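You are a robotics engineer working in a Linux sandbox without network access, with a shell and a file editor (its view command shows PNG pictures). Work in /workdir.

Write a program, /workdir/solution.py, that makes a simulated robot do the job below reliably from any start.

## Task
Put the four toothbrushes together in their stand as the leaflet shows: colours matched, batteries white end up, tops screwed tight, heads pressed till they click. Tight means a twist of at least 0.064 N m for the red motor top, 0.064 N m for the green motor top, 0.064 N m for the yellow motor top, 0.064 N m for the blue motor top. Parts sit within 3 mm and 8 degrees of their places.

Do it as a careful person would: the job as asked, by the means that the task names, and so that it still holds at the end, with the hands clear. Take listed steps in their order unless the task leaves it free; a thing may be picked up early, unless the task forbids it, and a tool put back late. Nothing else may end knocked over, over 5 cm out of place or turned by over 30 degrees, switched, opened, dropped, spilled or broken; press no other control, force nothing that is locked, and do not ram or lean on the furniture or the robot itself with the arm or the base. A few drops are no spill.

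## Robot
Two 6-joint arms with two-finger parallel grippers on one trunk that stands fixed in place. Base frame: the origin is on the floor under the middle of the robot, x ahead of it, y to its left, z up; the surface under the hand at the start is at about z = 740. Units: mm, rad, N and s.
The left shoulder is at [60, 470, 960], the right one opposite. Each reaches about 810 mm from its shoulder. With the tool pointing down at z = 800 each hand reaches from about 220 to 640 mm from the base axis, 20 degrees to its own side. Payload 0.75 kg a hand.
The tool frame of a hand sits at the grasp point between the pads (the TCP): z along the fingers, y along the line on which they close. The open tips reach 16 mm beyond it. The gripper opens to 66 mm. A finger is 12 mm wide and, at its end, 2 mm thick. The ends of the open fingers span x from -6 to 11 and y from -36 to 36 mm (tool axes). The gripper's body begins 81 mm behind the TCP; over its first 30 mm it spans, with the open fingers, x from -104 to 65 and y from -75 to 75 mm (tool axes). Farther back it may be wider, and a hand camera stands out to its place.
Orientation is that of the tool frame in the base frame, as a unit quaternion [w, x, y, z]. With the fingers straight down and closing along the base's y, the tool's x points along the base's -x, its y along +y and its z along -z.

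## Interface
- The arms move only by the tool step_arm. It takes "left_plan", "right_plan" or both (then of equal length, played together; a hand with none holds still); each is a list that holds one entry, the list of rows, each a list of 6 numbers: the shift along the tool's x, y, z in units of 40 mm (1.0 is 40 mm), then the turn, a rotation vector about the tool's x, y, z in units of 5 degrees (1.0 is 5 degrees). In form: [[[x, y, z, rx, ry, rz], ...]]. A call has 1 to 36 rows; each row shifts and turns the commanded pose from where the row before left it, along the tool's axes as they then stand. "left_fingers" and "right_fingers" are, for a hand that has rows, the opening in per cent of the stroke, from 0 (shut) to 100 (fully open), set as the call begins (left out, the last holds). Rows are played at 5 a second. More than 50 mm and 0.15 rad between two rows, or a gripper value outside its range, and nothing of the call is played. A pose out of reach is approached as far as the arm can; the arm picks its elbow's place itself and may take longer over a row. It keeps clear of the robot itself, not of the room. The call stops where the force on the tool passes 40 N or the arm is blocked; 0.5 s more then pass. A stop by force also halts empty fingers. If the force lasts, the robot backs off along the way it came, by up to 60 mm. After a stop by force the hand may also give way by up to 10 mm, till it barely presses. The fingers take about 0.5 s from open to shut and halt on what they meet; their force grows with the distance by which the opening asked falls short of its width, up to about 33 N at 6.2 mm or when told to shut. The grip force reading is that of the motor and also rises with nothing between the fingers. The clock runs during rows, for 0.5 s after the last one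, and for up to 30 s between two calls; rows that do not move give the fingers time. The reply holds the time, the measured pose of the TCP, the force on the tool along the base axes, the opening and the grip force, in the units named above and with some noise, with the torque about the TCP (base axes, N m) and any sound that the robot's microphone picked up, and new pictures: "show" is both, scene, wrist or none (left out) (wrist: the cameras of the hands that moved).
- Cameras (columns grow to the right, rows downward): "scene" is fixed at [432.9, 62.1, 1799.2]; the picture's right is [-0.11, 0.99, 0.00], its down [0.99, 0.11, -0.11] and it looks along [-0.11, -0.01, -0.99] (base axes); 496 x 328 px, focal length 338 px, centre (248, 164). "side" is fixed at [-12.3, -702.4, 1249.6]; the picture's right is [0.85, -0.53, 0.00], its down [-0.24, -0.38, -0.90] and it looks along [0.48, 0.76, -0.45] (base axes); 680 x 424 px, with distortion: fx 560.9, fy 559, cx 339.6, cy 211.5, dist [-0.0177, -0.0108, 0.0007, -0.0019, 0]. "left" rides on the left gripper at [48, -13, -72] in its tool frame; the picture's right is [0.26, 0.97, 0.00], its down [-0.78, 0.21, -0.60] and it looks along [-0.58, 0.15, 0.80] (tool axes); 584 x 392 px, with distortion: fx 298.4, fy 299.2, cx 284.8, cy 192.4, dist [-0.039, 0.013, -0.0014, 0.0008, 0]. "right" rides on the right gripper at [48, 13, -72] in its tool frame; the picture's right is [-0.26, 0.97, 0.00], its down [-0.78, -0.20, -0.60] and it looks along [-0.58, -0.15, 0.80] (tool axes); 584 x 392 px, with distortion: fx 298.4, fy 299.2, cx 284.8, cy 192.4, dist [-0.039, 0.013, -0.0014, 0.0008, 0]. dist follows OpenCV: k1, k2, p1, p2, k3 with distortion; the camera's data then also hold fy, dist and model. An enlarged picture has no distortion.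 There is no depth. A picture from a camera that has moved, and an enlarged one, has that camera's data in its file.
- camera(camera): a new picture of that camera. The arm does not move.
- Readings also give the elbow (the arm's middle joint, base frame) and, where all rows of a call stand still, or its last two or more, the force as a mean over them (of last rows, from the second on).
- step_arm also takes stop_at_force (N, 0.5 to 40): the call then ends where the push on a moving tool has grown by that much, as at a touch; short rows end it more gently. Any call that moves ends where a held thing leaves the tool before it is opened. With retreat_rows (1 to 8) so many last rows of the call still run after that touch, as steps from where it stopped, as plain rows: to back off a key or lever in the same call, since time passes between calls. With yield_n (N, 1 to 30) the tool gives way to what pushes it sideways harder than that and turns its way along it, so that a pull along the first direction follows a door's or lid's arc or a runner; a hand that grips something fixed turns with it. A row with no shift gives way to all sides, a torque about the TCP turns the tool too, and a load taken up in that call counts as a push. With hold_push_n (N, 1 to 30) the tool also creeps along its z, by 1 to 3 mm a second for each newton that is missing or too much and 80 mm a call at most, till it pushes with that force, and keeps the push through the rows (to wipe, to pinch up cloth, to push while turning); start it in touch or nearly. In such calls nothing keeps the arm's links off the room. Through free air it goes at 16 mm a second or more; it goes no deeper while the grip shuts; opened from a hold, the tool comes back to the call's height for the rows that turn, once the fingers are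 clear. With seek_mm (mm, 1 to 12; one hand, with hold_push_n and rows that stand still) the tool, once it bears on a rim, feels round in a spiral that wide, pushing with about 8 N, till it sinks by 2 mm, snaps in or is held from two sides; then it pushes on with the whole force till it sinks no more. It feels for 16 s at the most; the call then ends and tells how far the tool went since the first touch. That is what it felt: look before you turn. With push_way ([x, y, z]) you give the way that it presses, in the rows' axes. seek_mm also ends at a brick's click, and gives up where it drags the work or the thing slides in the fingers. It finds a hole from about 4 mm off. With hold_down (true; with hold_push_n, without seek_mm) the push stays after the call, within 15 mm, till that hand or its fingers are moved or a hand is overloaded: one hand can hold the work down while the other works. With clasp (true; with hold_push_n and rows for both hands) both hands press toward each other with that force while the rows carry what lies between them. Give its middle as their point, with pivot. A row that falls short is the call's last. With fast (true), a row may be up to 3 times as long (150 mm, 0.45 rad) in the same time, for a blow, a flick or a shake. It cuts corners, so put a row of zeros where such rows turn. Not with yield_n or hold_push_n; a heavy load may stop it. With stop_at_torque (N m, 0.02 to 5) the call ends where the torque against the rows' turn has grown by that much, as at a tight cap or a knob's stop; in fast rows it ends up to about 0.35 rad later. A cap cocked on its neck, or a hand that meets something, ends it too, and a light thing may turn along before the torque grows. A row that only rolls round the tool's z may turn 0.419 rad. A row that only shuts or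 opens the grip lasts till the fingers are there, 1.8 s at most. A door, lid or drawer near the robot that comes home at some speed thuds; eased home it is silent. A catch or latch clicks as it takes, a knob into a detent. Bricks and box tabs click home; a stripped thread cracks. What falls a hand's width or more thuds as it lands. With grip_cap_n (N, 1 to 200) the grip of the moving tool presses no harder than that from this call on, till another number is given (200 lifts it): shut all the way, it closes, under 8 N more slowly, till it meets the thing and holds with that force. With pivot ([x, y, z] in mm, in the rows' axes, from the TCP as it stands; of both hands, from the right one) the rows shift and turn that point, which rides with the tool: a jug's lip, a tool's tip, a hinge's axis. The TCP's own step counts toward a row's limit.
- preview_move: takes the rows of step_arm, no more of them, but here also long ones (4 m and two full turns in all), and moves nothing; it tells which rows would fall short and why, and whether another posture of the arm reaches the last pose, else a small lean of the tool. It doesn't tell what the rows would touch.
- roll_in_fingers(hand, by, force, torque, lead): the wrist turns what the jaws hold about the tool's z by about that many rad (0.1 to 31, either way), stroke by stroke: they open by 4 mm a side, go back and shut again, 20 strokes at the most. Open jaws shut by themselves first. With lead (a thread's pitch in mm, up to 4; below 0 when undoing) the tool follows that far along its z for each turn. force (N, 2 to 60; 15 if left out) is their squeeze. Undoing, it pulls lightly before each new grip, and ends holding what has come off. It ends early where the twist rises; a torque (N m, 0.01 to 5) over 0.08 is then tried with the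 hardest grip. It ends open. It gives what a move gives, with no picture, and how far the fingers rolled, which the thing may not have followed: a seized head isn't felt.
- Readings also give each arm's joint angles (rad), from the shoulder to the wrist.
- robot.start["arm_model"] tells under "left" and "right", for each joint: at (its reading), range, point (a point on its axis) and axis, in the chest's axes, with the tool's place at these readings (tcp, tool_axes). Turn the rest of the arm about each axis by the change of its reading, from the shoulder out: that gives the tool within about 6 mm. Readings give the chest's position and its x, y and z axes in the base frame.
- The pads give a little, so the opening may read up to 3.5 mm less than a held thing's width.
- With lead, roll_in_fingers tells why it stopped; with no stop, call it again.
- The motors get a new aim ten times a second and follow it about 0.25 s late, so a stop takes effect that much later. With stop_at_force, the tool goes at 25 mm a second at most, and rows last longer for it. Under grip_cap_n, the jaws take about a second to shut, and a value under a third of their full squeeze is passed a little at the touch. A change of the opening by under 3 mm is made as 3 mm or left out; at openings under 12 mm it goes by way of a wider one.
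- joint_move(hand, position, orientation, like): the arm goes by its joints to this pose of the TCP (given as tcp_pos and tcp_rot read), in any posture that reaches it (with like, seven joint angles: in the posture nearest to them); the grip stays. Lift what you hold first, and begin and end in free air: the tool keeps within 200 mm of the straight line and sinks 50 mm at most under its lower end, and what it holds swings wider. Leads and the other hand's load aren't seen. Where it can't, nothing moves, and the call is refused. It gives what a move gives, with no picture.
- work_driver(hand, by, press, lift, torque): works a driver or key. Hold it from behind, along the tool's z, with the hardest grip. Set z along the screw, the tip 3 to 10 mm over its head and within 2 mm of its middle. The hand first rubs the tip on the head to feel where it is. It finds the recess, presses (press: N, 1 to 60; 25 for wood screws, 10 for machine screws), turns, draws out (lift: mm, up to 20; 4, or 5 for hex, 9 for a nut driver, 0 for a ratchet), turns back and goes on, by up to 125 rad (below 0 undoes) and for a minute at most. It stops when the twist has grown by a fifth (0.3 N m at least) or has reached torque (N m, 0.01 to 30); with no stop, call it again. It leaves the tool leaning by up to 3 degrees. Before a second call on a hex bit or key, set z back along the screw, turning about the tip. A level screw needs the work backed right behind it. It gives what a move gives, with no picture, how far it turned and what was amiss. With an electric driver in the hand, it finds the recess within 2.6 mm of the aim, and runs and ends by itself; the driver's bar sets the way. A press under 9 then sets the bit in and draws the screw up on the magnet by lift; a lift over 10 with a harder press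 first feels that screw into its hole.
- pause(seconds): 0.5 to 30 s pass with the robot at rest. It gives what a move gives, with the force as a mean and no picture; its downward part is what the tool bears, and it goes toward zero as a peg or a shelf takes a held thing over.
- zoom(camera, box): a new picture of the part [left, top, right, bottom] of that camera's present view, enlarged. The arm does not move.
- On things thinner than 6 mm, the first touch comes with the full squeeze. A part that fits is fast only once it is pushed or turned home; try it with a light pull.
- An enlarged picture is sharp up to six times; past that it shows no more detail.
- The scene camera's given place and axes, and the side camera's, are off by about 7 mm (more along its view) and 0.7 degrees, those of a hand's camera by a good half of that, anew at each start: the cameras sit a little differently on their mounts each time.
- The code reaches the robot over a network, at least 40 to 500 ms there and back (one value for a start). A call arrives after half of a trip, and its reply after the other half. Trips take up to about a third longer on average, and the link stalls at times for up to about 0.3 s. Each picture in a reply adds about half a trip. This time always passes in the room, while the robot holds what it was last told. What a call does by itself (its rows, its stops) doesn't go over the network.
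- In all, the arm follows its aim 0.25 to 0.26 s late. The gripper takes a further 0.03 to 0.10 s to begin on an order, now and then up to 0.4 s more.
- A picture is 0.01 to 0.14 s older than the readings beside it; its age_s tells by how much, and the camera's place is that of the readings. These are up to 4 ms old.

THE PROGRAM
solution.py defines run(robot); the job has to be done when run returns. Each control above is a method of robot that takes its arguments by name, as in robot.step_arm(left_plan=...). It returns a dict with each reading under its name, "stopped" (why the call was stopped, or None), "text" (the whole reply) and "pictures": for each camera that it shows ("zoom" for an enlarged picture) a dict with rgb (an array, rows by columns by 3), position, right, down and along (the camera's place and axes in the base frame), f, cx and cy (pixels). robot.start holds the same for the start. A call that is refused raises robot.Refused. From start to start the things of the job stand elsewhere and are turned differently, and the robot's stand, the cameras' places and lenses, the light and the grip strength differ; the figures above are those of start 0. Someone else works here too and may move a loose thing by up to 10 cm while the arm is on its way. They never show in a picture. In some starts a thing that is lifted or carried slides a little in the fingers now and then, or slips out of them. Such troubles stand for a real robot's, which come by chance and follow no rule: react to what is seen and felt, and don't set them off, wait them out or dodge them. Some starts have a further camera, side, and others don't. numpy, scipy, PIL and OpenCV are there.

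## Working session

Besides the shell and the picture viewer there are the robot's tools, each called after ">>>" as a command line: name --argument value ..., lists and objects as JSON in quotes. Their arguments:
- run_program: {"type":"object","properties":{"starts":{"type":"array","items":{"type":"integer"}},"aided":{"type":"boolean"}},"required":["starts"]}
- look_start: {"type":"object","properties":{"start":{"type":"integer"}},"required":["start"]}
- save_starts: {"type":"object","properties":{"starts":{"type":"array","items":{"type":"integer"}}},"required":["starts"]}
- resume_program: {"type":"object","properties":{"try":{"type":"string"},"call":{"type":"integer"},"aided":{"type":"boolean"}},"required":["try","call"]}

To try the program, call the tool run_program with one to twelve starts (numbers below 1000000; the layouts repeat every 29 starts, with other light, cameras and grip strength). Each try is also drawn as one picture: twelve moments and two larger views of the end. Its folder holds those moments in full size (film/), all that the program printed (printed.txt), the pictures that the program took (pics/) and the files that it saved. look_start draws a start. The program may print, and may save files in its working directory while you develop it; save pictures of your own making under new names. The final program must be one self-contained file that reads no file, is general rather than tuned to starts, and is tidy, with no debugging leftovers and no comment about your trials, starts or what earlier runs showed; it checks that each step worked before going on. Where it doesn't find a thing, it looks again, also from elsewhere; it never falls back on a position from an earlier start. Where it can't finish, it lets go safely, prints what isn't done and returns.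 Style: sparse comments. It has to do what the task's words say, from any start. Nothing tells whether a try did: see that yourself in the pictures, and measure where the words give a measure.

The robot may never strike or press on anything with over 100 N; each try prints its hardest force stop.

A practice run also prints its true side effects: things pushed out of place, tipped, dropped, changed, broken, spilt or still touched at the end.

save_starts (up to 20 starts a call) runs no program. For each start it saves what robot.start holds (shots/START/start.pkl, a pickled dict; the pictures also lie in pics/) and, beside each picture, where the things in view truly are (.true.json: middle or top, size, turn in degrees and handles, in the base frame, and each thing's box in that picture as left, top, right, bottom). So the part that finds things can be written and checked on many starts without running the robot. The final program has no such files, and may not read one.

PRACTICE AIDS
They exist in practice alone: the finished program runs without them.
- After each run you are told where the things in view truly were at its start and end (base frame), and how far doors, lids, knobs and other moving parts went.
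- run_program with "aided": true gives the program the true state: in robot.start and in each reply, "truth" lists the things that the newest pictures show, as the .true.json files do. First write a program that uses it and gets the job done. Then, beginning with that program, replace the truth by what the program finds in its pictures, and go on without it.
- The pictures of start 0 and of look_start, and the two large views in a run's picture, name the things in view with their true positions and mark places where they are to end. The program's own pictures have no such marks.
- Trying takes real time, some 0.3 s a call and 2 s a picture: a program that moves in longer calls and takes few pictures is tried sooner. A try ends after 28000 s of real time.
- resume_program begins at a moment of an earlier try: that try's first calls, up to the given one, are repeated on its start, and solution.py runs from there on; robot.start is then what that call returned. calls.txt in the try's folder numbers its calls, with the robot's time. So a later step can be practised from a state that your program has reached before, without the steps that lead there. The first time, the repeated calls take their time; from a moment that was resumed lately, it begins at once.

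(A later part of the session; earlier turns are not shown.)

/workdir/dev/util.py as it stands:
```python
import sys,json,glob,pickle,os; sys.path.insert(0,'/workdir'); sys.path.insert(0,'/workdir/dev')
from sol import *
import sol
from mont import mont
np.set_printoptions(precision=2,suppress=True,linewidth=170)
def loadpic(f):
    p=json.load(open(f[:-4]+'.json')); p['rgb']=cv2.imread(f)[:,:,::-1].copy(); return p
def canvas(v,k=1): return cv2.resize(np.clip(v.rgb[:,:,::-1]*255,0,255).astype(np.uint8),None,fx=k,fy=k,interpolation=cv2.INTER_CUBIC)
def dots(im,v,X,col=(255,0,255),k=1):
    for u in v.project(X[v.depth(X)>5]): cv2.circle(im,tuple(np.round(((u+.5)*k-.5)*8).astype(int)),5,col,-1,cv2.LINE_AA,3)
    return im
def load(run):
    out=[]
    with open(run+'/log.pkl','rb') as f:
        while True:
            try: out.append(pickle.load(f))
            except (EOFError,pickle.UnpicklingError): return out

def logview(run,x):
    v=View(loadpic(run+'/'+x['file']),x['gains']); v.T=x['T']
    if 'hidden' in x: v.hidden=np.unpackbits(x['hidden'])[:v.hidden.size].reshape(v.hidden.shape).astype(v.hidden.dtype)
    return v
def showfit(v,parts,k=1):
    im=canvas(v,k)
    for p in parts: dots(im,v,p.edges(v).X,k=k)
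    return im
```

```bash
cd /workdir && ls && wc -l src/*.py && cat dev/replay.py && cat dev/one.py && cat dev/log.py 2>/dev/null | head -150
```

```text
build.py
dev
lv
mont.py
pics
runs
shots
solution.py
src
start0
tab.py
tmp
   122 src/10_geometry.py
   174 src/20_vision.py
   216 src/30_parts.py
   126 src/35_stand.py
    34 src/38_hand.py
   328 src/40_arm.py
    83 src/45_eyes.py
   181 src/50_finding.py
   235 src/55_plans.py
   314 src/60_handling.py
   287 src/70_job.py
  2100 total
import sys; sys.path.insert(0,'/workdir/dev')
from util import *
import re,collections
class FL:
    def call(self,c,**k): return dict(pictures={'zoom':self.q.pop(0)})
def vec(s): return np.array(s.split(),float)
OUT=[]
def go(run,verbose):
    L=load(run); txt=open(run+'/log.txt').read(); calls={x['n']:x for x in L if x['kind']=='call'}
    snaps=sorted(int(f.split('_')[-1][:-4]) for f in glob.glob(run+'/state_*.pkl')); job=None
    pic=lambda n:loadpic(run+'/pics/'+calls[n]['file'])
    def readings(n):
        while 'left_tcp_pos' not in calls[n]['r']: n-=1
        return calls[n]['r']
    for i,x in enumerate(L):
        if not(x['kind']=='fit' and x['tag']=='held' and L[i-1]['kind']=='fit' and L[i-1]['tag']=='held'): continue
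        n=x['n']; first='zoom' not in x['file']; p=x['parts'][0]
        if first:
            job=Job.__new__(Job); job.__dict__.update(pickle.load(open(f'{run}/state_{max(s for s in snaps if s<n)}.pkl','rb')))
            fl=FL(); job.link=job.eyes.link=fl; fl.readings=readings(n)
            vs=[y for y in L[:i] if y['kind']=='view'][-2:]; views={}
            for a in job.arms: a.link=fl; a.held=None
            for y in vs:
                a=job.arms[y['side']=='right']; a.fix=y['fix']; a.nudge=np.zeros(3); a.refresh(); a.correct(y['tool'][:3,3]-a.T[:3,3]); a.doubt=(.5 if y['located'] else 4)*np.eye(3)
            for y in vs:
                a=job.arms[y['side']=='right']; job.eyes.gains[a.side]=y['gains']; v=job.eyes.plain_view(a,loadpic(run+'/'+y['file'])); v.T=y['T']; views[a]=v
            arm=a; m=re.search(rf'\[{n} \d+s\] +held \w+ foot \[(.*?)\] turn \[(.*?)\]',txt)
            T=pose(exp_rot(-vec(m[2])*DEG)@p.T[:3,:3],p.T[:3,3]-vec(m[1])-(L[i-1]['T']-vs[1]['T'])[:3,3])
            brush=min(job.world.brushes.values(),key=lambda b:norm((b.foot-T[:3,3])[:2]))
            c=[q for q in job.world.parts if q.kind==p.kind and q.colour==p.colour]
            m=re.findall(r'\[(\d+) .*measure .*TRUE \[(.*?)\]',txt); m=[a for a in m if int(a[0])<n]
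            part=min(c,key=lambda q:norm(q.middle-vec(m[-1][1].replace(',',' ')))) if m else c[0]
            arm.held,arm.hold=part,inv(arm.T)@T; arm.refresh()
        else:
            fl.readings=readings(n); fl.q=[pic(n-1),pic(n)]; views=None
            for a in job.arms: a.refresh()
        S=[]; _f=sol.fit_part
        def f(pt,vs,*a,**k): r=_f(pt,vs,*a,**k); S.append((round(float(r),2),vs)); return r
        sol.fit_part=f
        try: seen=job.sight(arm,brush,views)
        except Trouble: continue
        finally: sol.fit_part=_f
        ts=(calls[n]['r'].get('truth') or [])+(calls[n-1]['r'].get('truth') or []); p=arm.held
        h=[t for t in ts if t['name']==brush.colour+' brush handle']; c=[t for t in ts if p.kind in t['name'] and h and norm(np.subtract(t['centre'],h[0]['centre'])[:2])<25 and t['centre'][2]>835]
        e=np.full(4,np.nan)
        if h and c and h[0]['centre'][2]<=799:
            d=(p.middle-brush.foot-40*UP)-(np.array(c[0]['centre'])-h[0]['centre']); los=unit((x['T'][:3,3]-brush.foot)*[1,1,0]); e=np.r_[d@los,d@np.cross(UP,los),d[2],angle(p.axis,UP)/DEG-c[0]['tilt']]
        OUT.append((p.kind,first,e,seen,S[-1][0],len(S)))
        if verbose and p.kind in verbose: print(run[-3:],n,p.kind[:3],'F' if first else ' ',int(seen),e.round(1),[s[0] for s in S][:4],len(S))
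        if os.environ.get('SHOW') and str(n) in os.environ['SHOW'].split(): IM.extend(showfit(v,[p]+[brush]*bool(brush.solids)) for v in S[-1][1])
IM=[]
for run in sorted(glob.glob('/workdir/runs/'+sys.argv[1]+'*')): go(run,sys.argv[2:] )
for k in sorted({o[:2] for o in OUT}):
    o=[o for o in OUT if o[:2]==k]; v=np.array([a[2] for a in o]); v=v[~np.isnan(v[:,0])]
    print(k,len(o),'seen',sum(a[3] for a in o),'searched',sum(a[5]>3 for a in o),*(('median',np.median(v,0).round(1),'p80',np.percentile(abs(v),80,axis=0).round(1),'max',abs(v).max(0).round(1)) if len(v) else ()))
if IM:
    IM=[cv2.resize(i,(438,294),interpolation=cv2.INTER_AREA) for i in IM]; IM+=[0*IM[0]]*(-len(IM)%4); cv2.imwrite('/workdir/tmp/m.png',np.vstack([np.hstack(IM[i:i+4]) for i in range(0,len(IM),4)]))
import inspect as _ins
def _assemble(self):
    brushes = [self.world.brushes[self.world.stand.colours[(START//29) % 4]]]
    for kind in SEAT:
        while waiting := [brush for brush in brushes if kind not in brush.kinds or brush.slack]:
            brush = waiting[0]
            if brush.slack:
                self.attempt(self.run_down if brush.slack > 1 else self.tighten, brush, tries=3)
                continue
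            self.attempt(self.mount, kind, brush, [], tries=3)
Job.assemble=_assemble
Job.report=lambda s:None
_ins1=Job.insert
def _ins3(self,arm,brush):
    for k in range(3 if arm.held.kind in('handle','battery','top') else 1):
        if k:
            part=arm.held
            arm.line(shifted(arm.T,(ENTRY[part.kind]+max(brush.length-ENTRY[part.kind],0)+22-(part.point(0)[2]-FLOOR))*UP),6)
        _ins1(self,arm,brush)
Job.insert=_ins3
import pickle as _pk, os as _os, time as _time, sys as _sys, builtins as _bi, traceback as _tb
np.set_printoptions(precision=1,suppress=True,linewidth=220)
START=int(_os.getcwd().split('start')[-1].split('_')[0])
_logf=open('log.pkl','wb'); _txt=open('log.txt','w'); NCALL=[0]; _t0=_time.time(); NOW=[0]; LAST={}; DEPTH=[0]; JOB=[None]; TRUTH={}
import types as _ty
_m=_ty.ModuleType('sol'); _sys.modules['sol']=_m
for _k,_v in list(globals().items()):
    if isinstance(_v,type) and _v.__module__==__name__: _v.__module__='sol'; setattr(_m,_k,_v)
def rec(kind,**d): _pk.dump(dict(kind=kind,n=NCALL[0],**d),_logf); _logf.flush()
def _f(x):
    if isinstance(x,(float,np.floating)): return f'{x:.2f}'
    if isinstance(x,Arm): return x.side
    return str(x)
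def say(*a): _bi.print(f'[{NCALL[0]} {NOW[0]:.0f}s]'+' '*DEPTH[0],*map(_f,a),file=_txt,flush=True)
def print(*a): say('PRINT',*a); _bi.print(f'[{NCALL[0]}]',' '.join(map(str,a)).replace('Trying again: ','')[:60])
_call=Link.call
def _logged(self,control,**kw):
    r=_call(self,control,**kw); NCALL[0]+=1; NOW[0]=r.get('time_s',NOW[0])
    f=sorted(_os.listdir('pics'),key=lambda n:(int(n.split('_')[0]),n))[-1] if r['pictures'] else None
    for p in r['pictures'].values(): p['file']=LAST['file']='pics/'+f
    rec('call',name=control,kw=kw,r={k:v for k,v in r.items() if k!='pictures'},file=f,wall=_time.time()-_t0)
    for t in r.get('truth') or []: TRUTH[t['name']]=t
    LAST['truth']=r.get('truth') or LAST.get('truth',[])
    extra=[x[:150] for x in r['text'].split('\n') if not x.startswith(('left_','right_','time_s','chest','left joints','right joints','pictures','truth','stops so far'))]
    if control not in('zoom','camera') and extra: say('>',extra)
    return r
Link.call=_logged
def _wrap(cls,name,before=None,after=None):
    f=getattr(cls,name)
    def g(self,*a,**k):
        s=before(self,*a,**k) if before else None; DEPTH[0]+=1
        try: r=f(self,*a,**k)
        except Trouble as e: say('!!',name,e); raise
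        finally: DEPTH[0]-=1
        try: after and after(self,r,s,*a,**k)
        except Exception: say('LOGBUG',name,_tb.format_exc()[-300:])
        return r
    setattr(cls,name,g)
_vi=View.__init__
def _view_init(self,picture,gains): _vi(self,picture,gains); self.file=picture.get('file')
View.__init__=_view_init
def keep(tag,v,parts,**k):
    rec('fit',tag=tag,file=v.file,T=v.T,gains=v.gains,hidden=np.packbits(v.hidden>0),parts=[copy(p) for p in parts if p is not None and p.solids],**k)
def _hv(self,v,pred,arm,*a,**k):
    d=twist(pred,v.T,arm.T[:3,3]); LAST['view']=v
    rec('view',file=v.file,side=arm.side,T=v.T,pred=pred,located=v.doubt[0,0]<1,gains=v.gains,tool=arm.T,read=arm.read,width=arm.reading('gripper_width'),camera=arm.camera,fix=arm.fix)
    say('view',v.file[5:-4],'innov' if v.doubt[0,0]<1 else 'unlocated',*([d[:3],'nudge',arm.nudge] if v.doubt[0,0]<1 else []))
_wrap(Eyes,'hand_view',lambda s,arm,*a,**k:arm.camera_at(arm.read)[0],_hv)
_wrap(Eyes,'close_up',None,lambda s,r,*a,**k:LAST.update(close=r))
_fit=fit_part
def fit_part(part,*a,**k):
    r=_fit(part,*a,**k); LAST.setdefault('shares',[]).append(round(float(r),2)); return r
def shares(): return LAST.pop('shares',[])
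def tilt(p): return round(angle(p.axis,UP)/DEG)
def gdesc(G): return round(np.arctan2(-G[2,0],-G[2,2])/DEG)
def near_truth(p):
    c=[t for t in LAST.get('truth',[]) if p.kind in t['name'] and (p.kind in('battery','head') or p.colour in t['name'])]
    if not c: return ''
    t=min(c,key=lambda t:norm(t['centre']-p.middle)); return f"TRUE {t['centre']} t{t['tilt']} y{t['yaw']}"
def snapshot(job):
    d={k:v for k,v in job.__dict__.items()}; link=job.link; rb,rd=link.robot,link.readings; link.robot=link.readings=None
    _pk.dump(d,open(f'state_{NCALL[0]}.pkl','wb')); link.robot,link.readings=rb,rd
def _mount(s,kind,brush,*a): JOB[0]=s; say('=== MOUNT',kind,brush); snapshot(s)
_wrap(Job,'mount',_mount)
for _n in('run_down','tighten'): _wrap(Job,_n,lambda s,b,n=_n:(say('===',n,b),JOB.__setitem__(0,s),snapshot(s)))
for _n in('let_go','put_away','set_down','insert'): _wrap(Job,_n,lambda s,*a,n=_n,**k:say(n))
_wrap(Job,'survey',lambda s:say('survey'),lambda s,r,_:(shares(),say('found',len(s.world.parts),'of',len(s.loose),*[f'{p}{p.middle.round().astype(int)}t{tilt(p)}' for p in s.world.parts]),rec('world',world=s.world)))
_wrap(Planner,'plan',None,lambda s,m,*a:say('plan',s.part,m.arm,'cost',m.cost,'take',gdesc(m.take),'give',gdesc(m.give),'open',m.opening,'tip s',apply(m.take,16*UP)[2],'' if m.final else f'STAGE {m.goal[:3,3]} {m.goal[:3,2]}'))
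_wrap(Job,'measure',lambda s,arm,p,v:(p.middle,shares()),lambda s,r,o,arm,p,v:(say('measure',p,r,'moved',p.middle-o[0],'tilt',tilt(p),'nudge',arm.nudge,shares()[:8],near_truth(p)),keep('measure',LAST['close'],[p],truth=near_truth(p))))
_wrap(Job,'refind',None,lambda s,r,_,p,v,rad,*a:say('refind',p,r,p.middle) if rad>50 or not r else None)
def _sh(s,r,o,arm,own,second=None,others=()):
    say('held',r,'foot',arm.held.point(0)-o[0][:3,3],'turn',log_rot(arm.held.T[:3,:3]@o[0][:3,:3].T)/DEG,shares(),[round(float(v.share),2) for v in (own,second) if v],near_truth(arm.held))
    for v in [own]+[second]*bool(second): keep('held',v,[arm.held,*others])
_wrap(Job,'see_held',lambda s,arm,*a,**k:(arm.held.T,shares()),_sh)
_wrap(Job,'align',lambda s,arm,v,*a:(v.eye.copy(),shares()),lambda s,r,o,arm,v,b,h:say('align',arm,v.eye-o[0],shares()) if b.solids else None)
_wrap(Job,'watch',None,lambda s,v,o,spy,t,*a,**k:say('watch',spy,'from',(v.eye-t).round()))
_wrap(Job,'inspect',lambda s,*a:shares(),lambda s,r,o,arm,b,p:(say('inspect',p,r,p.point(0)-b.foot-SEAT[p.kind]*UP,log_rot(p.T[:3,:3])/DEG,shares(),near_truth(p)),keep('inspect',LAST['close'],[p,b])))
_wrap(Job,'top_height',lambda s,*a:shares(),lambda s,r,o,h,t:(say('top z',r,shares(),near_truth(t)),keep('topz',LAST['close'],[t])))
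_wrap(Arm,'settle',lambda s,T,*a,**k:NCALL[0],lambda s,r,o,T,*a,**k:say('settle',s.foot(T)-s.foot(s.T),'n',NCALL[0]-o,'bend',s.q[2]-.19))
def _bd(s,r,T,force,path=(),rest=0,**k):
    say('bear',force,k.get('seek_mm',''),'moved',s.T[:3,3]-T[:3,3],*(['foot',s.held.point(0)-min((b.foot for b in JOB[0].world.brushes.values()),key=lambda f:norm(f-s.held.point(0)))] if s.held else []),'F',s.reading('wrist_force'),'Tq',s.reading('wrist_torque'))
_wrap(Arm,'bear_down',lambda s,*a,**k:s.T,_bd)
_wrap(Arm,'press',lambda s,f:s.T,lambda s,r,T,f:say('press',r,s.T[:3,3]-T[:3,3]))
_wrap(Arm,'close',None,lambda s,r,*a:say('closed',s.reading('gripper_width'),s.reading('grip_force')))
_pd=plan_draw
def plan_draw(w,arm,g):
    way,lean=_pd(w,arm,g); say('draw way',way,'lean',norm(lean)/DEG); return way,lean
_ps=plan_hold
def plan_hold(*a):
    h,G,s=_ps(*a); say('hold',h,gdesc(G),G[2,3],'turn',gdesc(s.poses[0]),s.sweep/DEG,s.cost); return h,G,s
_run=run; _init=Job.__init__; RESUME=(open('/workdir/tmp/resume.txt').read().split() if _os.path.exists('/workdir/tmp/resume.txt') else None)
def run(robot):
    if robot.start['time_s']>0:
        def init(self,robot):
            self.__dict__.update(_pk.load(open(RESUME[0],'rb'))); self.link.robot,self.link.readings=robot,robot.start; NCALL[0]=int(RESUME[0].split('_')[-1][:-4])
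        Job.__init__=init; Job.calibrate=lambda s:None
    try: _run(robot)
    except Exception as e: say(_tb.format_exc()); _bi.print('CRASH',repr(e)[:100])
    finally: say('END wall',_time.time()-_t0,'cpu',_time.process_time())
```

```bash
cd /workdir && cat src/60_handling.py src/70_job.py
```

```text
# ---------------------------------------------------------------- moving about and handling parts

PARK = np.array([0, -0.8, 2, 0, 1.5, 0])
# changes of shoulder and elbow that take the hand up and in
RAISES = [np.array([0, -a, b, 0, 0, 0]) for a, b in
          ((0.04, 0), (0.12, 0), (0.2, 0), (0.3, 0.15), (0.42, 0.15), (0.6, 0.4))]
# views in the stand's axes for the left arm: x, y, distance, heading, tilt, roll
CALIBRATION = [(0, 60, 330, 40, 20, -40), (0, 90, 260, 45, 15, -95), (0, 60, 260, 45, 10, 15),
               (0, 60, 260, -20, 45, 20), (0, 30, 260, 70, 35, -40), (0, -30, 280, 30, 50, -30),
               (0, 30, 220, 0, 25, -80), (0, -40, 240, 40, 15, 30)]
SURVEY = [(-140, -20, 310, 80, 15, 0), (-80, 60, 320, 45, 0, 0), (-150, 250, 300, -50, 5, 0),
          (-60, 270, 320, 0, -5, 0), (110, 280, 320, 35, 15, 0), (110, 280, 340, -20, 20, 0)]
LOOSE = ([(kind, colour) for kind in ('top', 'handle') for colour in COLOURS] + [('battery', 'purple')] * 4
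         + [('head', 'cyan')] * 4 + [('ring', colour) for colour in COLOURS])


class Hands:
    """Both arms, their eyes and what they know of the table."""

    def __init__(self, robot):
        self.link = Link(robot)
        self.arms = [Arm(self.link, side) for side in ('left', 'right')]
        self.eyes = Eyes(self.link, self.arms)
        self.world, self.loose, self.stale, self.surveys = None, list(LOOSE), True, 0

    def other(self, arm):
        return self.arms[arm is self.arms[0]]

    def room(self, arm, poses, opening=0, skip=()):
        return self.world.room(np.array(poses), arm.balls(opening), [arm.held, *skip], self.other(arm).bulk())

    def swing(self, arm, q, **options):
        """Go to a posture over everything that is in the way."""
        arm.correct(-arm.nudge)
        best = (np.inf,)
        for i, j in sorted(np.ndindex(len(RAISES), len(RAISES)), key=sum):
            stops = [arm.q, arm.q + RAISES[i], q + RAISES[j], q][i == 0:]
            stops[0] = arm.q
            path = [p for a, b in zip(stops, stops[1:]) for p in arm.swing(b, a)]
            fine = np.linspace([arm.q] + path[:-1], path, 3)[1:].swapaxes(0, 1).reshape(-1, 6)
            poses = np.array([arm.T] + [arm.tool(p) for p in fine])
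            room = self.room(arm, poses, options.get('opening', 0))
            gone = np.r_[0, np.cumsum(norm(np.diff(poses[:, :3, 3], axis=0)))]
            lack = (np.min([room[0] + 0.2 * gone, room[-1] + 0.2 * (gone[-1] - gone)], 0).clip(None, 22) - room).max()
            if lack < best[0] - 1 and ((arm.low < fine) & (fine < arm.high + 0.05))[:, 1:3].all():
                best = (lack, path, room.min() - min(room[0], room[-1], 2))
            if lack < 2:
                break
        if len(best) == 1 or best[2] < 0:
            raise Trouble('no free way was found')
        return arm.follow(best[1], **options)

    def travel(self, arm, T, alone=True, **options):
        q = arm.solve(T, 0.01)
        if q is None:
            raise Trouble('a pose is out of reach')
        if alone:
            self.park(self.other(arm))
        return self.swing(arm, q, **options)

    def park(self, arm):
        if np.abs(arm.q - PARK).max() > 0.15:
            self.swing(arm, PARK)

    def withdraw(self, arm, skip=(), distance=45, prefer=UP):
        """Back out along the straight way that leaves the most room."""
        ways = [prefer, UP, -arm.T[:3, 2], *unit(UP + circle(0, 0.4, count=8)[0]), *unit(UP + circle(0, 1, count=8)[0])]
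        rooms = [self.room(arm, shifted(arm.T, np.outer([0.15, 0.3, 0.5, 0.75, 1], way) * distance), skip=skip)
                 .clip(None, 6).mean() + 1.5 * way @ prefer for way in ways]
        for k in np.argsort(rooms)[::-1]:
            path = arm.straight(shifted(arm.T, distance * ways[k]), 12)
            if path:
                return arm.follow(path)

    def view(self, arm, reply=None):
        reply = reply or self.link.call('camera', camera=arm.side)
        return self.eyes.hand_view(arm, reply['pictures'][arm.side], self.world.things())

    def watch(self, spy, target, skip, poses=(), tried=()):
        """Post a hand where it sees a point from aside while the other goes through some poses."""
        world, other = self.world, self.other(spy)
        R = tool_axes(np.arange(-100, 101, 10) * DEG, np.arange(25, 66, 10)[:, None] * DEG).reshape(-1, 3, 3)
        T = np.array([spy.aim(target, distance, axes) for axes in R for distance in (190, 225, 260)])
        sights = apply(T, spy.camera[:3, 3]) - target
        rays = pose(np.array([turn_onto(UP, way) for way in unit(sights)]), target)
        beam = np.c_[np.outer(np.arange(8, 170, 7), UP), np.full(24, 4)]
        free = world.room(rays, beam, skip, placed((*poses, other.T)[0], other.balls()), ground=False)
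        behind = world.leaflet.distance(apply(rays, np.outer(np.arange(40, 400, 20), -UP))).min(1)
        cost = (world.cost(spy, T, STROKE, [(0, 0), (30, 0)], other=other.bulk(*poses), margin=6)
                + 3 * ramp(free, 8, -8) + ramp(behind, 30, 10) + 12 * (rays[:, 2, 2] - 0.36) ** 2 + norm(sights) / 150)
        for view in tried:
            cost += 3 * ramp(unit(sights) @ unit(view.eye - target), 0.85, 0.97)
        for _ in range(4):
            k = cost.argmin()
            try:
                return self.view(spy, self.travel(spy, T[k], alone=False, opening=STROKE, rest=2, show='wrist'))
            except Trouble:
                cost[norm(T[:, :3, 3] - T[k, :3, 3]) < 50] = np.inf
        raise Trouble(f'the {spy.side} hand finds no place to watch from')

    def tour(self, arm, stations, turn=0):
        views = []
        for x, y, distance, heading, tilt, roll in stations:
            R = tool_axes(arm.sign * (heading + turn) * DEG, tilt * DEG) @ rot_z(-arm.sign * roll * DEG)
            T = arm.aim(apply(self.world.stand.T, [x, -arm.sign * y, DECK - 8]), distance, R)
            if arm.solve(T) is not None and T[2, 3] > FLOOR + 120:
                try:
                    views.append(self.view(arm, self.travel(arm, T, opening=STROKE, rest=2, show='wrist')))
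                except Trouble:
                    continue
        return views

    def calibrate(self):
        for arm in self.arms:
            arm.follow(arm.swing(PARK))
        self.scene_views()
        self.world = World(self.eyes.stand)
        for arm in self.arms:
            for turn in (0, 15, -15):
                if len(arm.sightings) < 6:
                    self.tour(arm, CALIBRATION, turn)
            if len(arm.sightings) < 6:
                raise Trouble(f'the {arm.side} hand does not see the stand')

    def scene_views(self):
        for name in ['scene', 'scene'] + ['side'] * ('side' in self.eyes.gains):
            try:
                return self.eyes.fixed_views(name)
            except Trouble:
                continue
        if self.world is None:
            raise Trouble('the stand is not to be seen')
        return []

    def survey(self):
        """Find all loose parts afresh, each time from somewhat other places."""
        world, turn = self.world, (0, 18, -18)[self.surveys % 3]
        views = [view for arm in self.arms[::-1] for view in self.tour(arm, SURVEY, turn)]
        for arm in self.arms:
            self.park(arm)
        views += self.scene_views()
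        world.leaflet, world.cloths = world.leaflet or Leaflet(views, world.stand), Cloths(views)
        spots = grid((200, 780), (-520, 620), 4)
        spots = spots[world.cloths.distance(spots + TABLE * UP) > 8]
        world.parts, self.stale, self.surveys = [], False, self.surveys + 1
        for kind, colour in self.loose:
            part = search(kind, colour, views, spots, world.stand, world.things(), [world.leaflet])
            if part:
                part.T = shifted(part.T, -world.stand.distance(part.hull()).min() * UP)
                world.parts.append(part)

    def refind(self, part, view, radius):
        """Seek a part near its last place in one view."""
        stand, others = self.world.stand, self.world.things(part)
        starts = [shifted(part.T, min(radius / 3, 7) * way) for way in (0 * UP, EX, -EX, EY, -EY)]
        perched = self.world.perched(part)
        found = not perched and search(part.kind, part.colour, [view], around(part.middle, radius, 1.5 + radius / 50),
                                       stand, others)
        best = (0.45, None)
        for T in starts + ([found.T] if found else []):
            trial = Part(part.kind, part.colour, T)
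            share = fit_part(trial, [view], resting(trial, 5, 2), (6, 3.5, 2, 1.2, 0.8), others)
            share -= 0.02 * abs(stand.distance(trial.hull()).min()) * (not perched)
            if share > best[0] + 0.02:
                best = (share, trial.T)
        part.T = part.T if best[1] is None else best[1]
        return best[1] is not None

    def audit(self, view, but):
        """Make sure that the loose parts in a view are still where they were."""
        for part in self.world.parts:
            X, normals, names = part.surface()
            own = (names == part.colour) & (apply(part.T, X)[:, 2] > part.middle[2] - 6)
            uv = view.project(apply(part.T, X[own]))
            if part is not but and not self.world.perched(part) and view.shows(uv, 15).all() and norm(view.eye - part.middle) < 400:
                evidence = Evidence([view], self.world.things(part))
                spots = around(part.T[:3, 3], 6, 3) + part.T[2, 3] * UP
                shown = evidence.share(part.colour, spots, X[own] @ part.T[:3, :3].T).max()
                seen = view.at(evidence.free[0], uv).mean()
                hides_itself = part.kind == 'battery' and abs(unit(view.eye - part.middle) @ part.axis) > 0.9
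                if seen > 0.8 and shown < 0.05 and not hides_itself and not self.refind(part, view, 120):
                    self.stale = True
                    raise Trouble(f'the {part} has been moved')

    def measure(self, arm, part, view):
        """Measure a loose part and its neighbours in a hand's view. False if it lies elsewhere."""
        world, before = self.world, part.middle
        if not self.refind(part, view, 20) and not self.refind(part, view, 130):
            self.stale = True
            raise Trouble(f'the {part} is not where it was')
        if norm(part.middle - before) > 30:
            return False
        close = self.eyes.close_up(arm, swollen(part.hull(), 10))
        self.refind(part, close, 6)
        if not world.perched(part):
            sunk = np.clip(-world.stand.distance(part.hull()).min(), -5, 5) * UP
            part.T, view.T = shifted(part.T, sunk), shifted(view.T, sunk)
            arm.correct(sunk)
        self.audit(view, part)
        for other in world.parts:
            if other is not part and norm(other.middle - part.middle) < 100:
                trial = copy(other)
                if fit_part(trial, [view], resting(trial, 3, 0.3), (5, 3, 1.5, 1), world.things(other)) > 0.55:
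                    other.T = trial.T
        return True

    def grip(self, part, goal, avoid):
        """Close a hand on a part with a grasp that suits the goal, or a place where the grip can be changed."""
        move = Planner(self.world, self.arms, part, avoid).plan(goal)
        for attempt in range(5):
            arm = move.arm
            view = self.view(arm, self.travel(arm, self.standoff(part, move), opening=move.opening,
                                              rest=2, show='wrist'))
            measured = self.measure(arm, part, view)
            move = Planner(self.world, [arm] if attempt > 1 and measured else self.arms, part, avoid).plan(goal)
            way = twist(arm.T, self.standoff(part, move), arm.T[:3, 3])
            if measured and move.arm is arm and norm(way[:3]) < 35 and norm(way[3:]) < 25 * DEG:
                break
        else:
            raise Trouble(f'no grasp of the {part} was settled on')
        T = part.T @ move.take
        avoid.append(move.take)
        if norm(way[:3]) > 4 or norm(way[3:]) > 3 * DEG:
            arm.settle(backed(self.standoff(part, move), -10), 10, 3.5, 9, T[:3, 2], opening=move.opening)
        arm.settle(backed(T, 8), 10, 1.2, 3, T[:3, 2], opening=move.opening)
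        arm.settle(T, 4, 1.5, 1.5)
        arm.close(WIDTH[part.kind])
        arm.held, arm.hold = part, shifted(inv(move.give), apply(inv(arm.T), T[:3, 3]) * [1, 0, 1])
        arm.refresh()
        return move

    def standoff(self, part, move):
        T = part.T @ move.take
        proud = 16 - apply(inv(T), part.hull())[:, 2].min()
        for back in np.arange(proud + 26, 0, -8):
            if move.arm.solve(backed(T, back), 0.03) is not None:
                break
        return backed(T, back)

    def see_held(self, arm, own, second=None, others=()):
        """Measure how a part sits in the fingers, even if it has slid or swung in them. False if it is not seen.
        A second view, of the other hand, also tells where the fingers are."""
        part, views = arm.held, [own, second] if second else [own]
        if arm.reading('gripper_width') < 2:
            raise Trouble(f'the {part} has slipped out')
        if second:
            own.doubt, second.doubt = 0 * arm.doubt, arm.doubt + self.other(arm).doubt

        def fit(T, play):
            trial, spread = Part(part.kind, part.colour, T), np.linalg.inv(certainty(play, arm.T[:3, :3]))
            spread[3:, 3:] += np.outer(trial.axis, trial.axis) * (12 * DEG) ** 2
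            share = fit_part(trial, views, np.linalg.inv(spread), others=others, focus=0)
            return share * (trial.distance(apply(arm.T, 10 * UP)) < 8), trial.T, views[-1].slip

        best = fit(part.T, [1.5, 0.8, 1.5, 1.5, 4, 1.5])
        if best[0] < 0.6:
            other = max((fit(T, [3, 0.8, 3, 1.5, 8, 1.5]) for T in slides(arm, views, others)), key=lambda f: f[0])
            best = other if other[0] > best[0] + 0.08 else best
        share, T, slip = best
        if share > 0.36:
            arm.hold = inv(arm.T) @ T
            arm.correct(arm.doubt @ np.linalg.solve(second.doubt, slip) if second else 0)
        return share > 0.36

    def set_down(self, arm, goal, opening):
        part = arm.held
        reply = self.travel(arm, shifted(goal @ inv(arm.hold), 40 * UP), rest=2, show='wrist')
        view = self.view(arm, reply)
        self.audit(view, part)
        self.see_held(arm, view)
        self.see_held(arm, self.eyes.close_up(arm, swollen(part.hull(), 10)))
        T = goal @ inv(arm.hold)
        arm.line(shifted(T, 25 * UP), 8)
        arm.line(shifted(T, 6 * UP), 6)
        arm.bear_down(1.5, rest=7)
        arm.open(opening)
        part.T = shifted(goal, (part.middle - apply(goal, part.length / 2 * UP)) * [1, 1, 0])
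        self.withdraw(arm, prefer=-arm.T[:3, 2])

    def put_away(self, arm):
        """Set down whatever a hand holds, on the handiest free spot."""
        part, opening = arm.held, WIDTH[arm.held.kind] + 10
        goals = np.array([T @ pose(rot_z(SPINS)) for T in Planner(self.world, [arm], part).rest_poses()])
< truncated lines 286-296 >
...tate, whatever has happened."""
        for arm in sorted(self.arms, key=lambda arm: -arm.T[2, 3]):
            for _ in range(3):
                try:
                    if arm.held and arm.reading('gripper_width') < 2:
                        arm.held, self.stale = None, True
                    if not arm.held and arm.opening == 0:
                        arm.open(arm.reading('gripper_width') + 9)
                    if self.room(arm, [arm.T])[0] < 12:
                        self.withdraw(arm, prefer=UP if arm.held else -arm.T[:3, 2])
                    if arm.held:
                        self.put_away(arm)
                    break
                except Trouble:
                    self.stale = True


def swollen(X, margin):
    return X + margin * unit(X - X.mean(0))


# ---------------------------------------------------------------- the job

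class Job(Hands):
    """The steps of the leaflet."""

    def on(self, brush, height):
        return pose(self.world.stand.T[:3, :3], brush.point(height))

    def align(self, arm, view, brush, height):
        """Shift a view, and its hand, so that a brush is seen in its place near a height."""
        trial, ray = copy(brush), unit(brush.point(height) - view.eye)
        trial.covered = max(brush.covered, FLOOR + min(height, SEAT['ring']) - 45)
        prior = block_diag(np.linalg.inv(arm.doubt + 0.3 * np.eye(3)), 1e8 * np.eye(3))
        if not brush.solids or fit_part(trial, [view], prior, (6, 4, 2.5, 1.5, 0.8, 0.5),
                                        self.world.things(brush), height) < 0.45:
            arm.doubt = arm.doubt + 0.3 * np.eye(3)
            return False
        shift = brush.point(height) - trial.point(height)
        view.T = shifted(view.T, shift)
        arm.correct(shift)
        arm.doubt = 0.04 * np.eye(3) + ray @ arm.doubt @ ray * np.outer(ray, ray)
        return True

    def sight(self, arm, brush, views=None):
        """Measure where the held part is over a brush, in a view of each hand. False if it is not seen."""
        part = arm.held
        X = np.vstack([swollen(part.hull(), 5), circle(brush.point(ENTRY[part.kind] - 25), 17)[0]])
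        views = views or {hand: self.eyes.close_up(hand, X) for hand in self.arms}
        for hand, view in views.items():
            self.align(hand, view, brush, ENTRY[part.kind])
        return self.see_held(arm, views[arm], views[self.other(arm)], [brush] if brush.solids else [])

    def insert(self, arm, brush):
        """Bring the held part over its brush and down into it, or onto it, while the other hand watches."""
        part, spy = arm.held, self.other(arm)
        kind, entry = part.kind, ENTRY[part.kind]
        enough, clear = entry - {'top': 2.4, 'head': 2.5, 'handle': 24}.get(kind, 12), max(brush.length - entry, 0)
        fall = 4 + int(entry - min(RELEASE[kind], entry - 3)) // 3

        def over(gap, aside=0, lean=0 * EX):
            T = self.on(brush, entry + gap)
            return twisted(T, np.r_[aside * way, lean], T[:3, 3]) @ inv(arm.hold)

        def height():
            return part.point(0)[2] - FLOOR

        way, tried, (before, beyond) = EX, [], DRAW[kind]
        self.travel(arm, over(clear + 26))
        for attempt in range(6):
            if attempt % 2 == 0:
                tried.append(self.watch(spy, brush.point(entry + 5), [brush, part],
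                                        [arm.T, over(clear + 7), over(RELEASE[kind] - entry)], tried))
                seen = self.sight(arm, brush, {spy: tried[-1], arm: self.view(arm)})
                if self.world.cost(arm, over(0), arm.reading('gripper_width'), PLACING[:2], [part]) == np.inf:
                    raise Trouble(f'the {part} has slid too far in the fingers')
                way, lean = plan_draw(self.world, arm, self.on(brush, entry))
            if lean.any() or abs(height() - entry - clear - 22) > 8 or norm((part.point(0) - brush.foot)[:2]) > 6:
                arm.line(over(clear + 16, 0, lean), 6)
            arm.line(over(clear + 7, 0, lean), 4, rest=2)
            if not self.sight(arm, brush) and not seen:
                raise Trouble(f'the {part} is not seen in the fingers')
            arm.settle(over(clear + 3.5, 0 if clear else before, lean), 2.5, 1 if lean.any() else 0.7, 2)
            if clear:
                # the top first passes over the battery, which then keeps it from straying
                arm.line(over(3.5, 0, lean), 2, rest=1, free=False)
                arm.line(over(3, before, lean), 2, free=False)
            if not clear or height() < entry + 5.3:
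                arm.line(over(-1.5, before, lean), 2, free=False)
                if lean.any():
                    arm.draw([over(-1, beyond, lean), over(-1, beyond * 0.7), over(-1)], fall)
                else:
                    arm.bear_down(2.5, rest=fall)
                if height() > enough and (attempt or not clear):
                    arm.bear_down(4, rest=3, seek_mm=3)
                if clear:
                    self.sight(arm, brush)
                if height() < enough:
                    return
            arm.line(shifted(arm.T, (entry + clear + 16 - height()) * UP), 6)
        raise Trouble(f'the {part} does not go in')

    def inspect(self, spy, brush, part):
        """Look for a part that was let go on a brush, if need be from more sides. True if it is there."""
        seat, tried = SEAT[part.kind], []
        part.T, part.covered = self.on(brush, seat), FLOOR + (ENTRY[part.kind] + 1) * (part.kind in ('handle', 'battery'))
        for count in range(4):
            if count or np.abs(spy.q - PARK).max() < 0.3:
                spy = self.other(spy) if count % 2 else spy
                self.park(self.other(spy))
                tried.append(self.watch(spy, brush.point(max(seat + 15, ENTRY[part.kind] + 5)), [brush], tried=tried))
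            close = self.eyes.close_up(spy, swollen(np.vstack([part.hull(), brush.point(seat - 20)]), 12))
            self.align(spy, close, brush, seat)
            best = (0.45, None)
            for lift in (0, 5, 10, 16):
                trial = copy(part)
                trial.T = shifted(part.T, lift * UP)
                share = fit_part(trial, [close], certainty([0.4, 0.4, 3, 0.5, 0.5, 15]), others=self.world.things(brush))
                if share > best[0] + 0.03:
                    best = (share, trial.T)
            if best[1] is not None:
                part.T = best[1]
                break
        part.covered = -np.inf
        return best[1] is not None

    def turn_top(self, brush, stroke, alone):
        """Take the top of a brush and turn it clockwise, one stroke each time that this is resumed."""
        arm, opening = stroke.arm, WIDTH['top'] + 10
        poses = pose(p=brush.foot) @ stroke.poses
        view = self.view(arm, self.travel(arm, backed(poses[0], 60), alone, opening=opening, rest=2, show='wrist'))
        self.align(arm, view, brush, SEAT['top'] + 20)
        arm.settle(backed(poses[0], 38), 10, 2.5, 9, poses[0][:3, 2])
        path = list(arm.solve_all(poses)[0])
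        while True:
            arm.settle(poses[0], 10, 1.5, 4)
            arm.close(WIDTH['top'], 200 if alone else 15)
            if alone:
                arm.bear_down(3, thinned(path, arm.q - path[0]))
            else:
                arm.follow(thinned(path, arm.q - path[0]), rest=1, free=False)
            arm.open(opening)
            yield stroke.sweep
            arm.follow(thinned(path[::-1]))

    def run_down(self, brush):
        """Screw a top down with one hand; at the end the handle turns along."""
        stroke = min((plan_stroke(self.world, arm, brush) for arm in self.arms), key=by_cost)
        if stroke.poses is not None:
            turned = 0
            for sweep in self.turn_top(brush, stroke, True):
                turned += sweep
                if turned > 6.3 * np.pi:
                    break
            self.withdraw(stroke.arm, distance=55, prefer=-stroke.arm.T[:3, 2])
        brush.slack = 1

    def tighten(self, brush):
        """Hold the handle and turn the top till it sinks no more and the fingers slip on it."""
        holder, hold, stroke = plan_hold(self.world, self.arms, brush)
        T = pose(p=brush.foot) @ hold
        view = self.view(holder, self.travel(holder, backed(T, 55), opening=WIDTH['handle'] + 8, rest=2, show='wrist'))
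        self.align(holder, view, brush, SEAT['top'])
        holder.settle(backed(T, 22), 10, 1.5, 3, T[:3, 2])
        holder.settle(T, 8, 1.2, 2.5, T[:3, 2])
        holder.close(WIDTH['handle'])
        top = Part('top', brush.colour, self.on(brush, SEAT['top']))
        before, turned, total = self.top_height(holder, top), 0, 0
        for sweep in self.turn_top(brush, stroke, False):
            turned, total = turned + sweep, total + sweep
            if turned > 80 * DEG:
                now = self.top_height(holder, top)
                tight = before - now < 0.45 * PITCH * turned / (2 * np.pi) and holder.grips(WIDTH['handle'])
                before, turned = now, 0
                if tight or total > 8 * np.pi:
                    break
        self.withdraw(stroke.arm, distance=55, prefer=-stroke.arm.T[:3, 2])
        self.park(stroke.arm)
        holder.open(WIDTH['handle'] + 8)
        self.withdraw(holder, distance=55, prefer=-holder.T[:3, 2])
        if top.point(0)[2] > FLOOR + SEAT['top'] + 3.5:
            self.run_down(brush)
            raise Trouble(f'the {top} had not caught its thread')
        if not tight:
            raise Trouble(f'the {top} is not tight')
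        brush.slack = 0

    def top_height(self, holder, top):
        """The height of the top's foot over the fingers that hold the handle."""
        close = self.eyes.close_up(holder, swollen(top.hull()[:64], 10))
        if fit_part(top, [close], certainty([1, 1, 4, 0.5, 0.5, 1]), (6, 3, 1.5, 0.8, 0.5)) < 0.25:
            raise Trouble(f'the {top} is not seen')
        return (top.point(0) - holder.T[:3, 3]) @ top.axis

    def choose(self, kind, brush):
        """The loose part that goes on a brush next."""
        for _ in range(3):
            if self.stale:
                self.survey()
            parts = [p for p in self.world.parts if p.kind == kind and p.colour not in set(COLOURS) - {brush.colour}]
            if parts:
                side = np.sign(brush.foot[1] - self.world.stand.T[1, 3])
                return max(parts, key=lambda part: (self.world.perched(part), side * part.middle[1]))
            self.stale = True
        raise Trouble(f'no {kind} for the {brush} is to be found')

    def place(self, part, brush, avoid):
        """Take a part and let it go on a brush. Gives the hand that is free to watch."""
        goal = self.on(brush, RELEASE[part.kind])
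        for _ in range(4):
            move = self.grip(part, goal, avoid)
            arm = move.arm
            if part.kind == 'head' and norm(part.point(0) - goal[:3, 3]) < 12 and part.axis[2] > 0.98:
                # a head that is on the shaft would lift the brush, so it is put right where it is
                arm.line(pose(goal[:3, :3], part.point(0)) @ inv(arm.hold), rest=1, free=False)
                break
            self.withdraw(arm)
            if move.final:
                self.insert(arm, brush)
                break
            self.set_down(arm, move.goal, move.opening)
            avoid.pop()
        else:
            raise Trouble(f'no grip on the {part} suits its place')
        brush.clicked = part.kind == 'head' and (arm.press(range(8, 37, 4)) or brush.clicked)
        arm.open(move.opening)
        self.world.parts.remove(part)
        self.loose.remove((part.kind, part.colour))
        brush.newcomer = part
        self.withdraw(arm, distance=55)
        return self.other(arm)

    def mount(self, kind, brush, avoid):
        """Put the next part on a brush, and see that it sits right."""
        if any(arm.held for arm in self.arms):
            raise Trouble('a hand is not free')
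        spy = self.arms[0] if brush.newcomer else self.place(self.choose(kind, brush), brush, avoid)
        part = brush.newcomer
        seen = self.inspect(spy, brush, part)
        brush.newcomer = None
        off = twist(self.on(brush, SEAT[kind]), part.T, part.point(0))
        if kind == 'head':
            right = brush.clicked and (not seen or off[2] < 4 and abs(off[5]) < 5.5 * DEG)
        else:
            right = seen and off[2] < (8.5 if kind == 'top' else 3)
        if right:
            return brush.add(kind)
        self.loose.append((part.kind, part.colour))
        self.world.parts.append(part)
        self.stale = self.stale or not seen
        raise Trouble(f'the {part} is not in its place')

    def attempt(self, step, *arguments, tries=6):
        for count in range(tries):
            try:
                return step(*arguments)
            except Trouble as trouble:
                print(f'Trying again: {trouble}.' if count + 1 < tries else f'Giving up: {trouble}.')
                self.let_go()
        raise Trouble('a step failed every time')

    def hardship(self, kind, brush):
        try:
            return Planner(self.world, self.arms, self.choose(kind, brush)).plan(self.on(brush, RELEASE[kind])).cost
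        except Trouble:
            return np.inf

    def assemble(self):
        brushes = [self.world.brushes[self.world.stand.colours[k]] for k in (0, 3, 2, 1)]
        for kind in SEAT:
            while waiting := [brush for brush in brushes if kind not in brush.kinds or brush.slack]:
                brush = max(waiting, key=lambda brush: brush.slack)
                if brush.slack:
                    self.attempt(self.run_down if brush.slack > 1 else self.tighten, brush)
                    continue
                if self.hardship(kind, brush) > 14:
                    brush = min(waiting, key=lambda brush: self.hardship(kind, brush))
                self.attempt(self.mount, kind, brush, [])

    def report(self):
        for brush in self.world.brushes.values() if self.world else ():
            missing = [kind for kind in SEAT if kind not in brush.kinds] + ['tightening'] * bool(brush.slack)
            if missing:
                print(f'Not done on the {brush}: {", ".join(missing)}.')


def thinned(path, offset=0):
    """A path with as few rows as its turns allow."""
    step = 4 if np.abs(np.diff(path, axis=0))[:, :5].max() < 0.01 else 1
    return [q + offset for q in path[step:-1:step] + path[-1:]]


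def run(robot):
    job = Job(robot)
    try:
        job.calibrate()
        job.assemble()
        print('All four toothbrushes are put together.')
    except Trouble as trouble:
        print(f'Stopped: {trouble}.')
        job.report()
    for arm in job.arms if job.world else ():
        try:
            job.park(arm)
        except Trouble as trouble:
            print(f'The {arm.side} arm stays where it is: {trouble}.')
```

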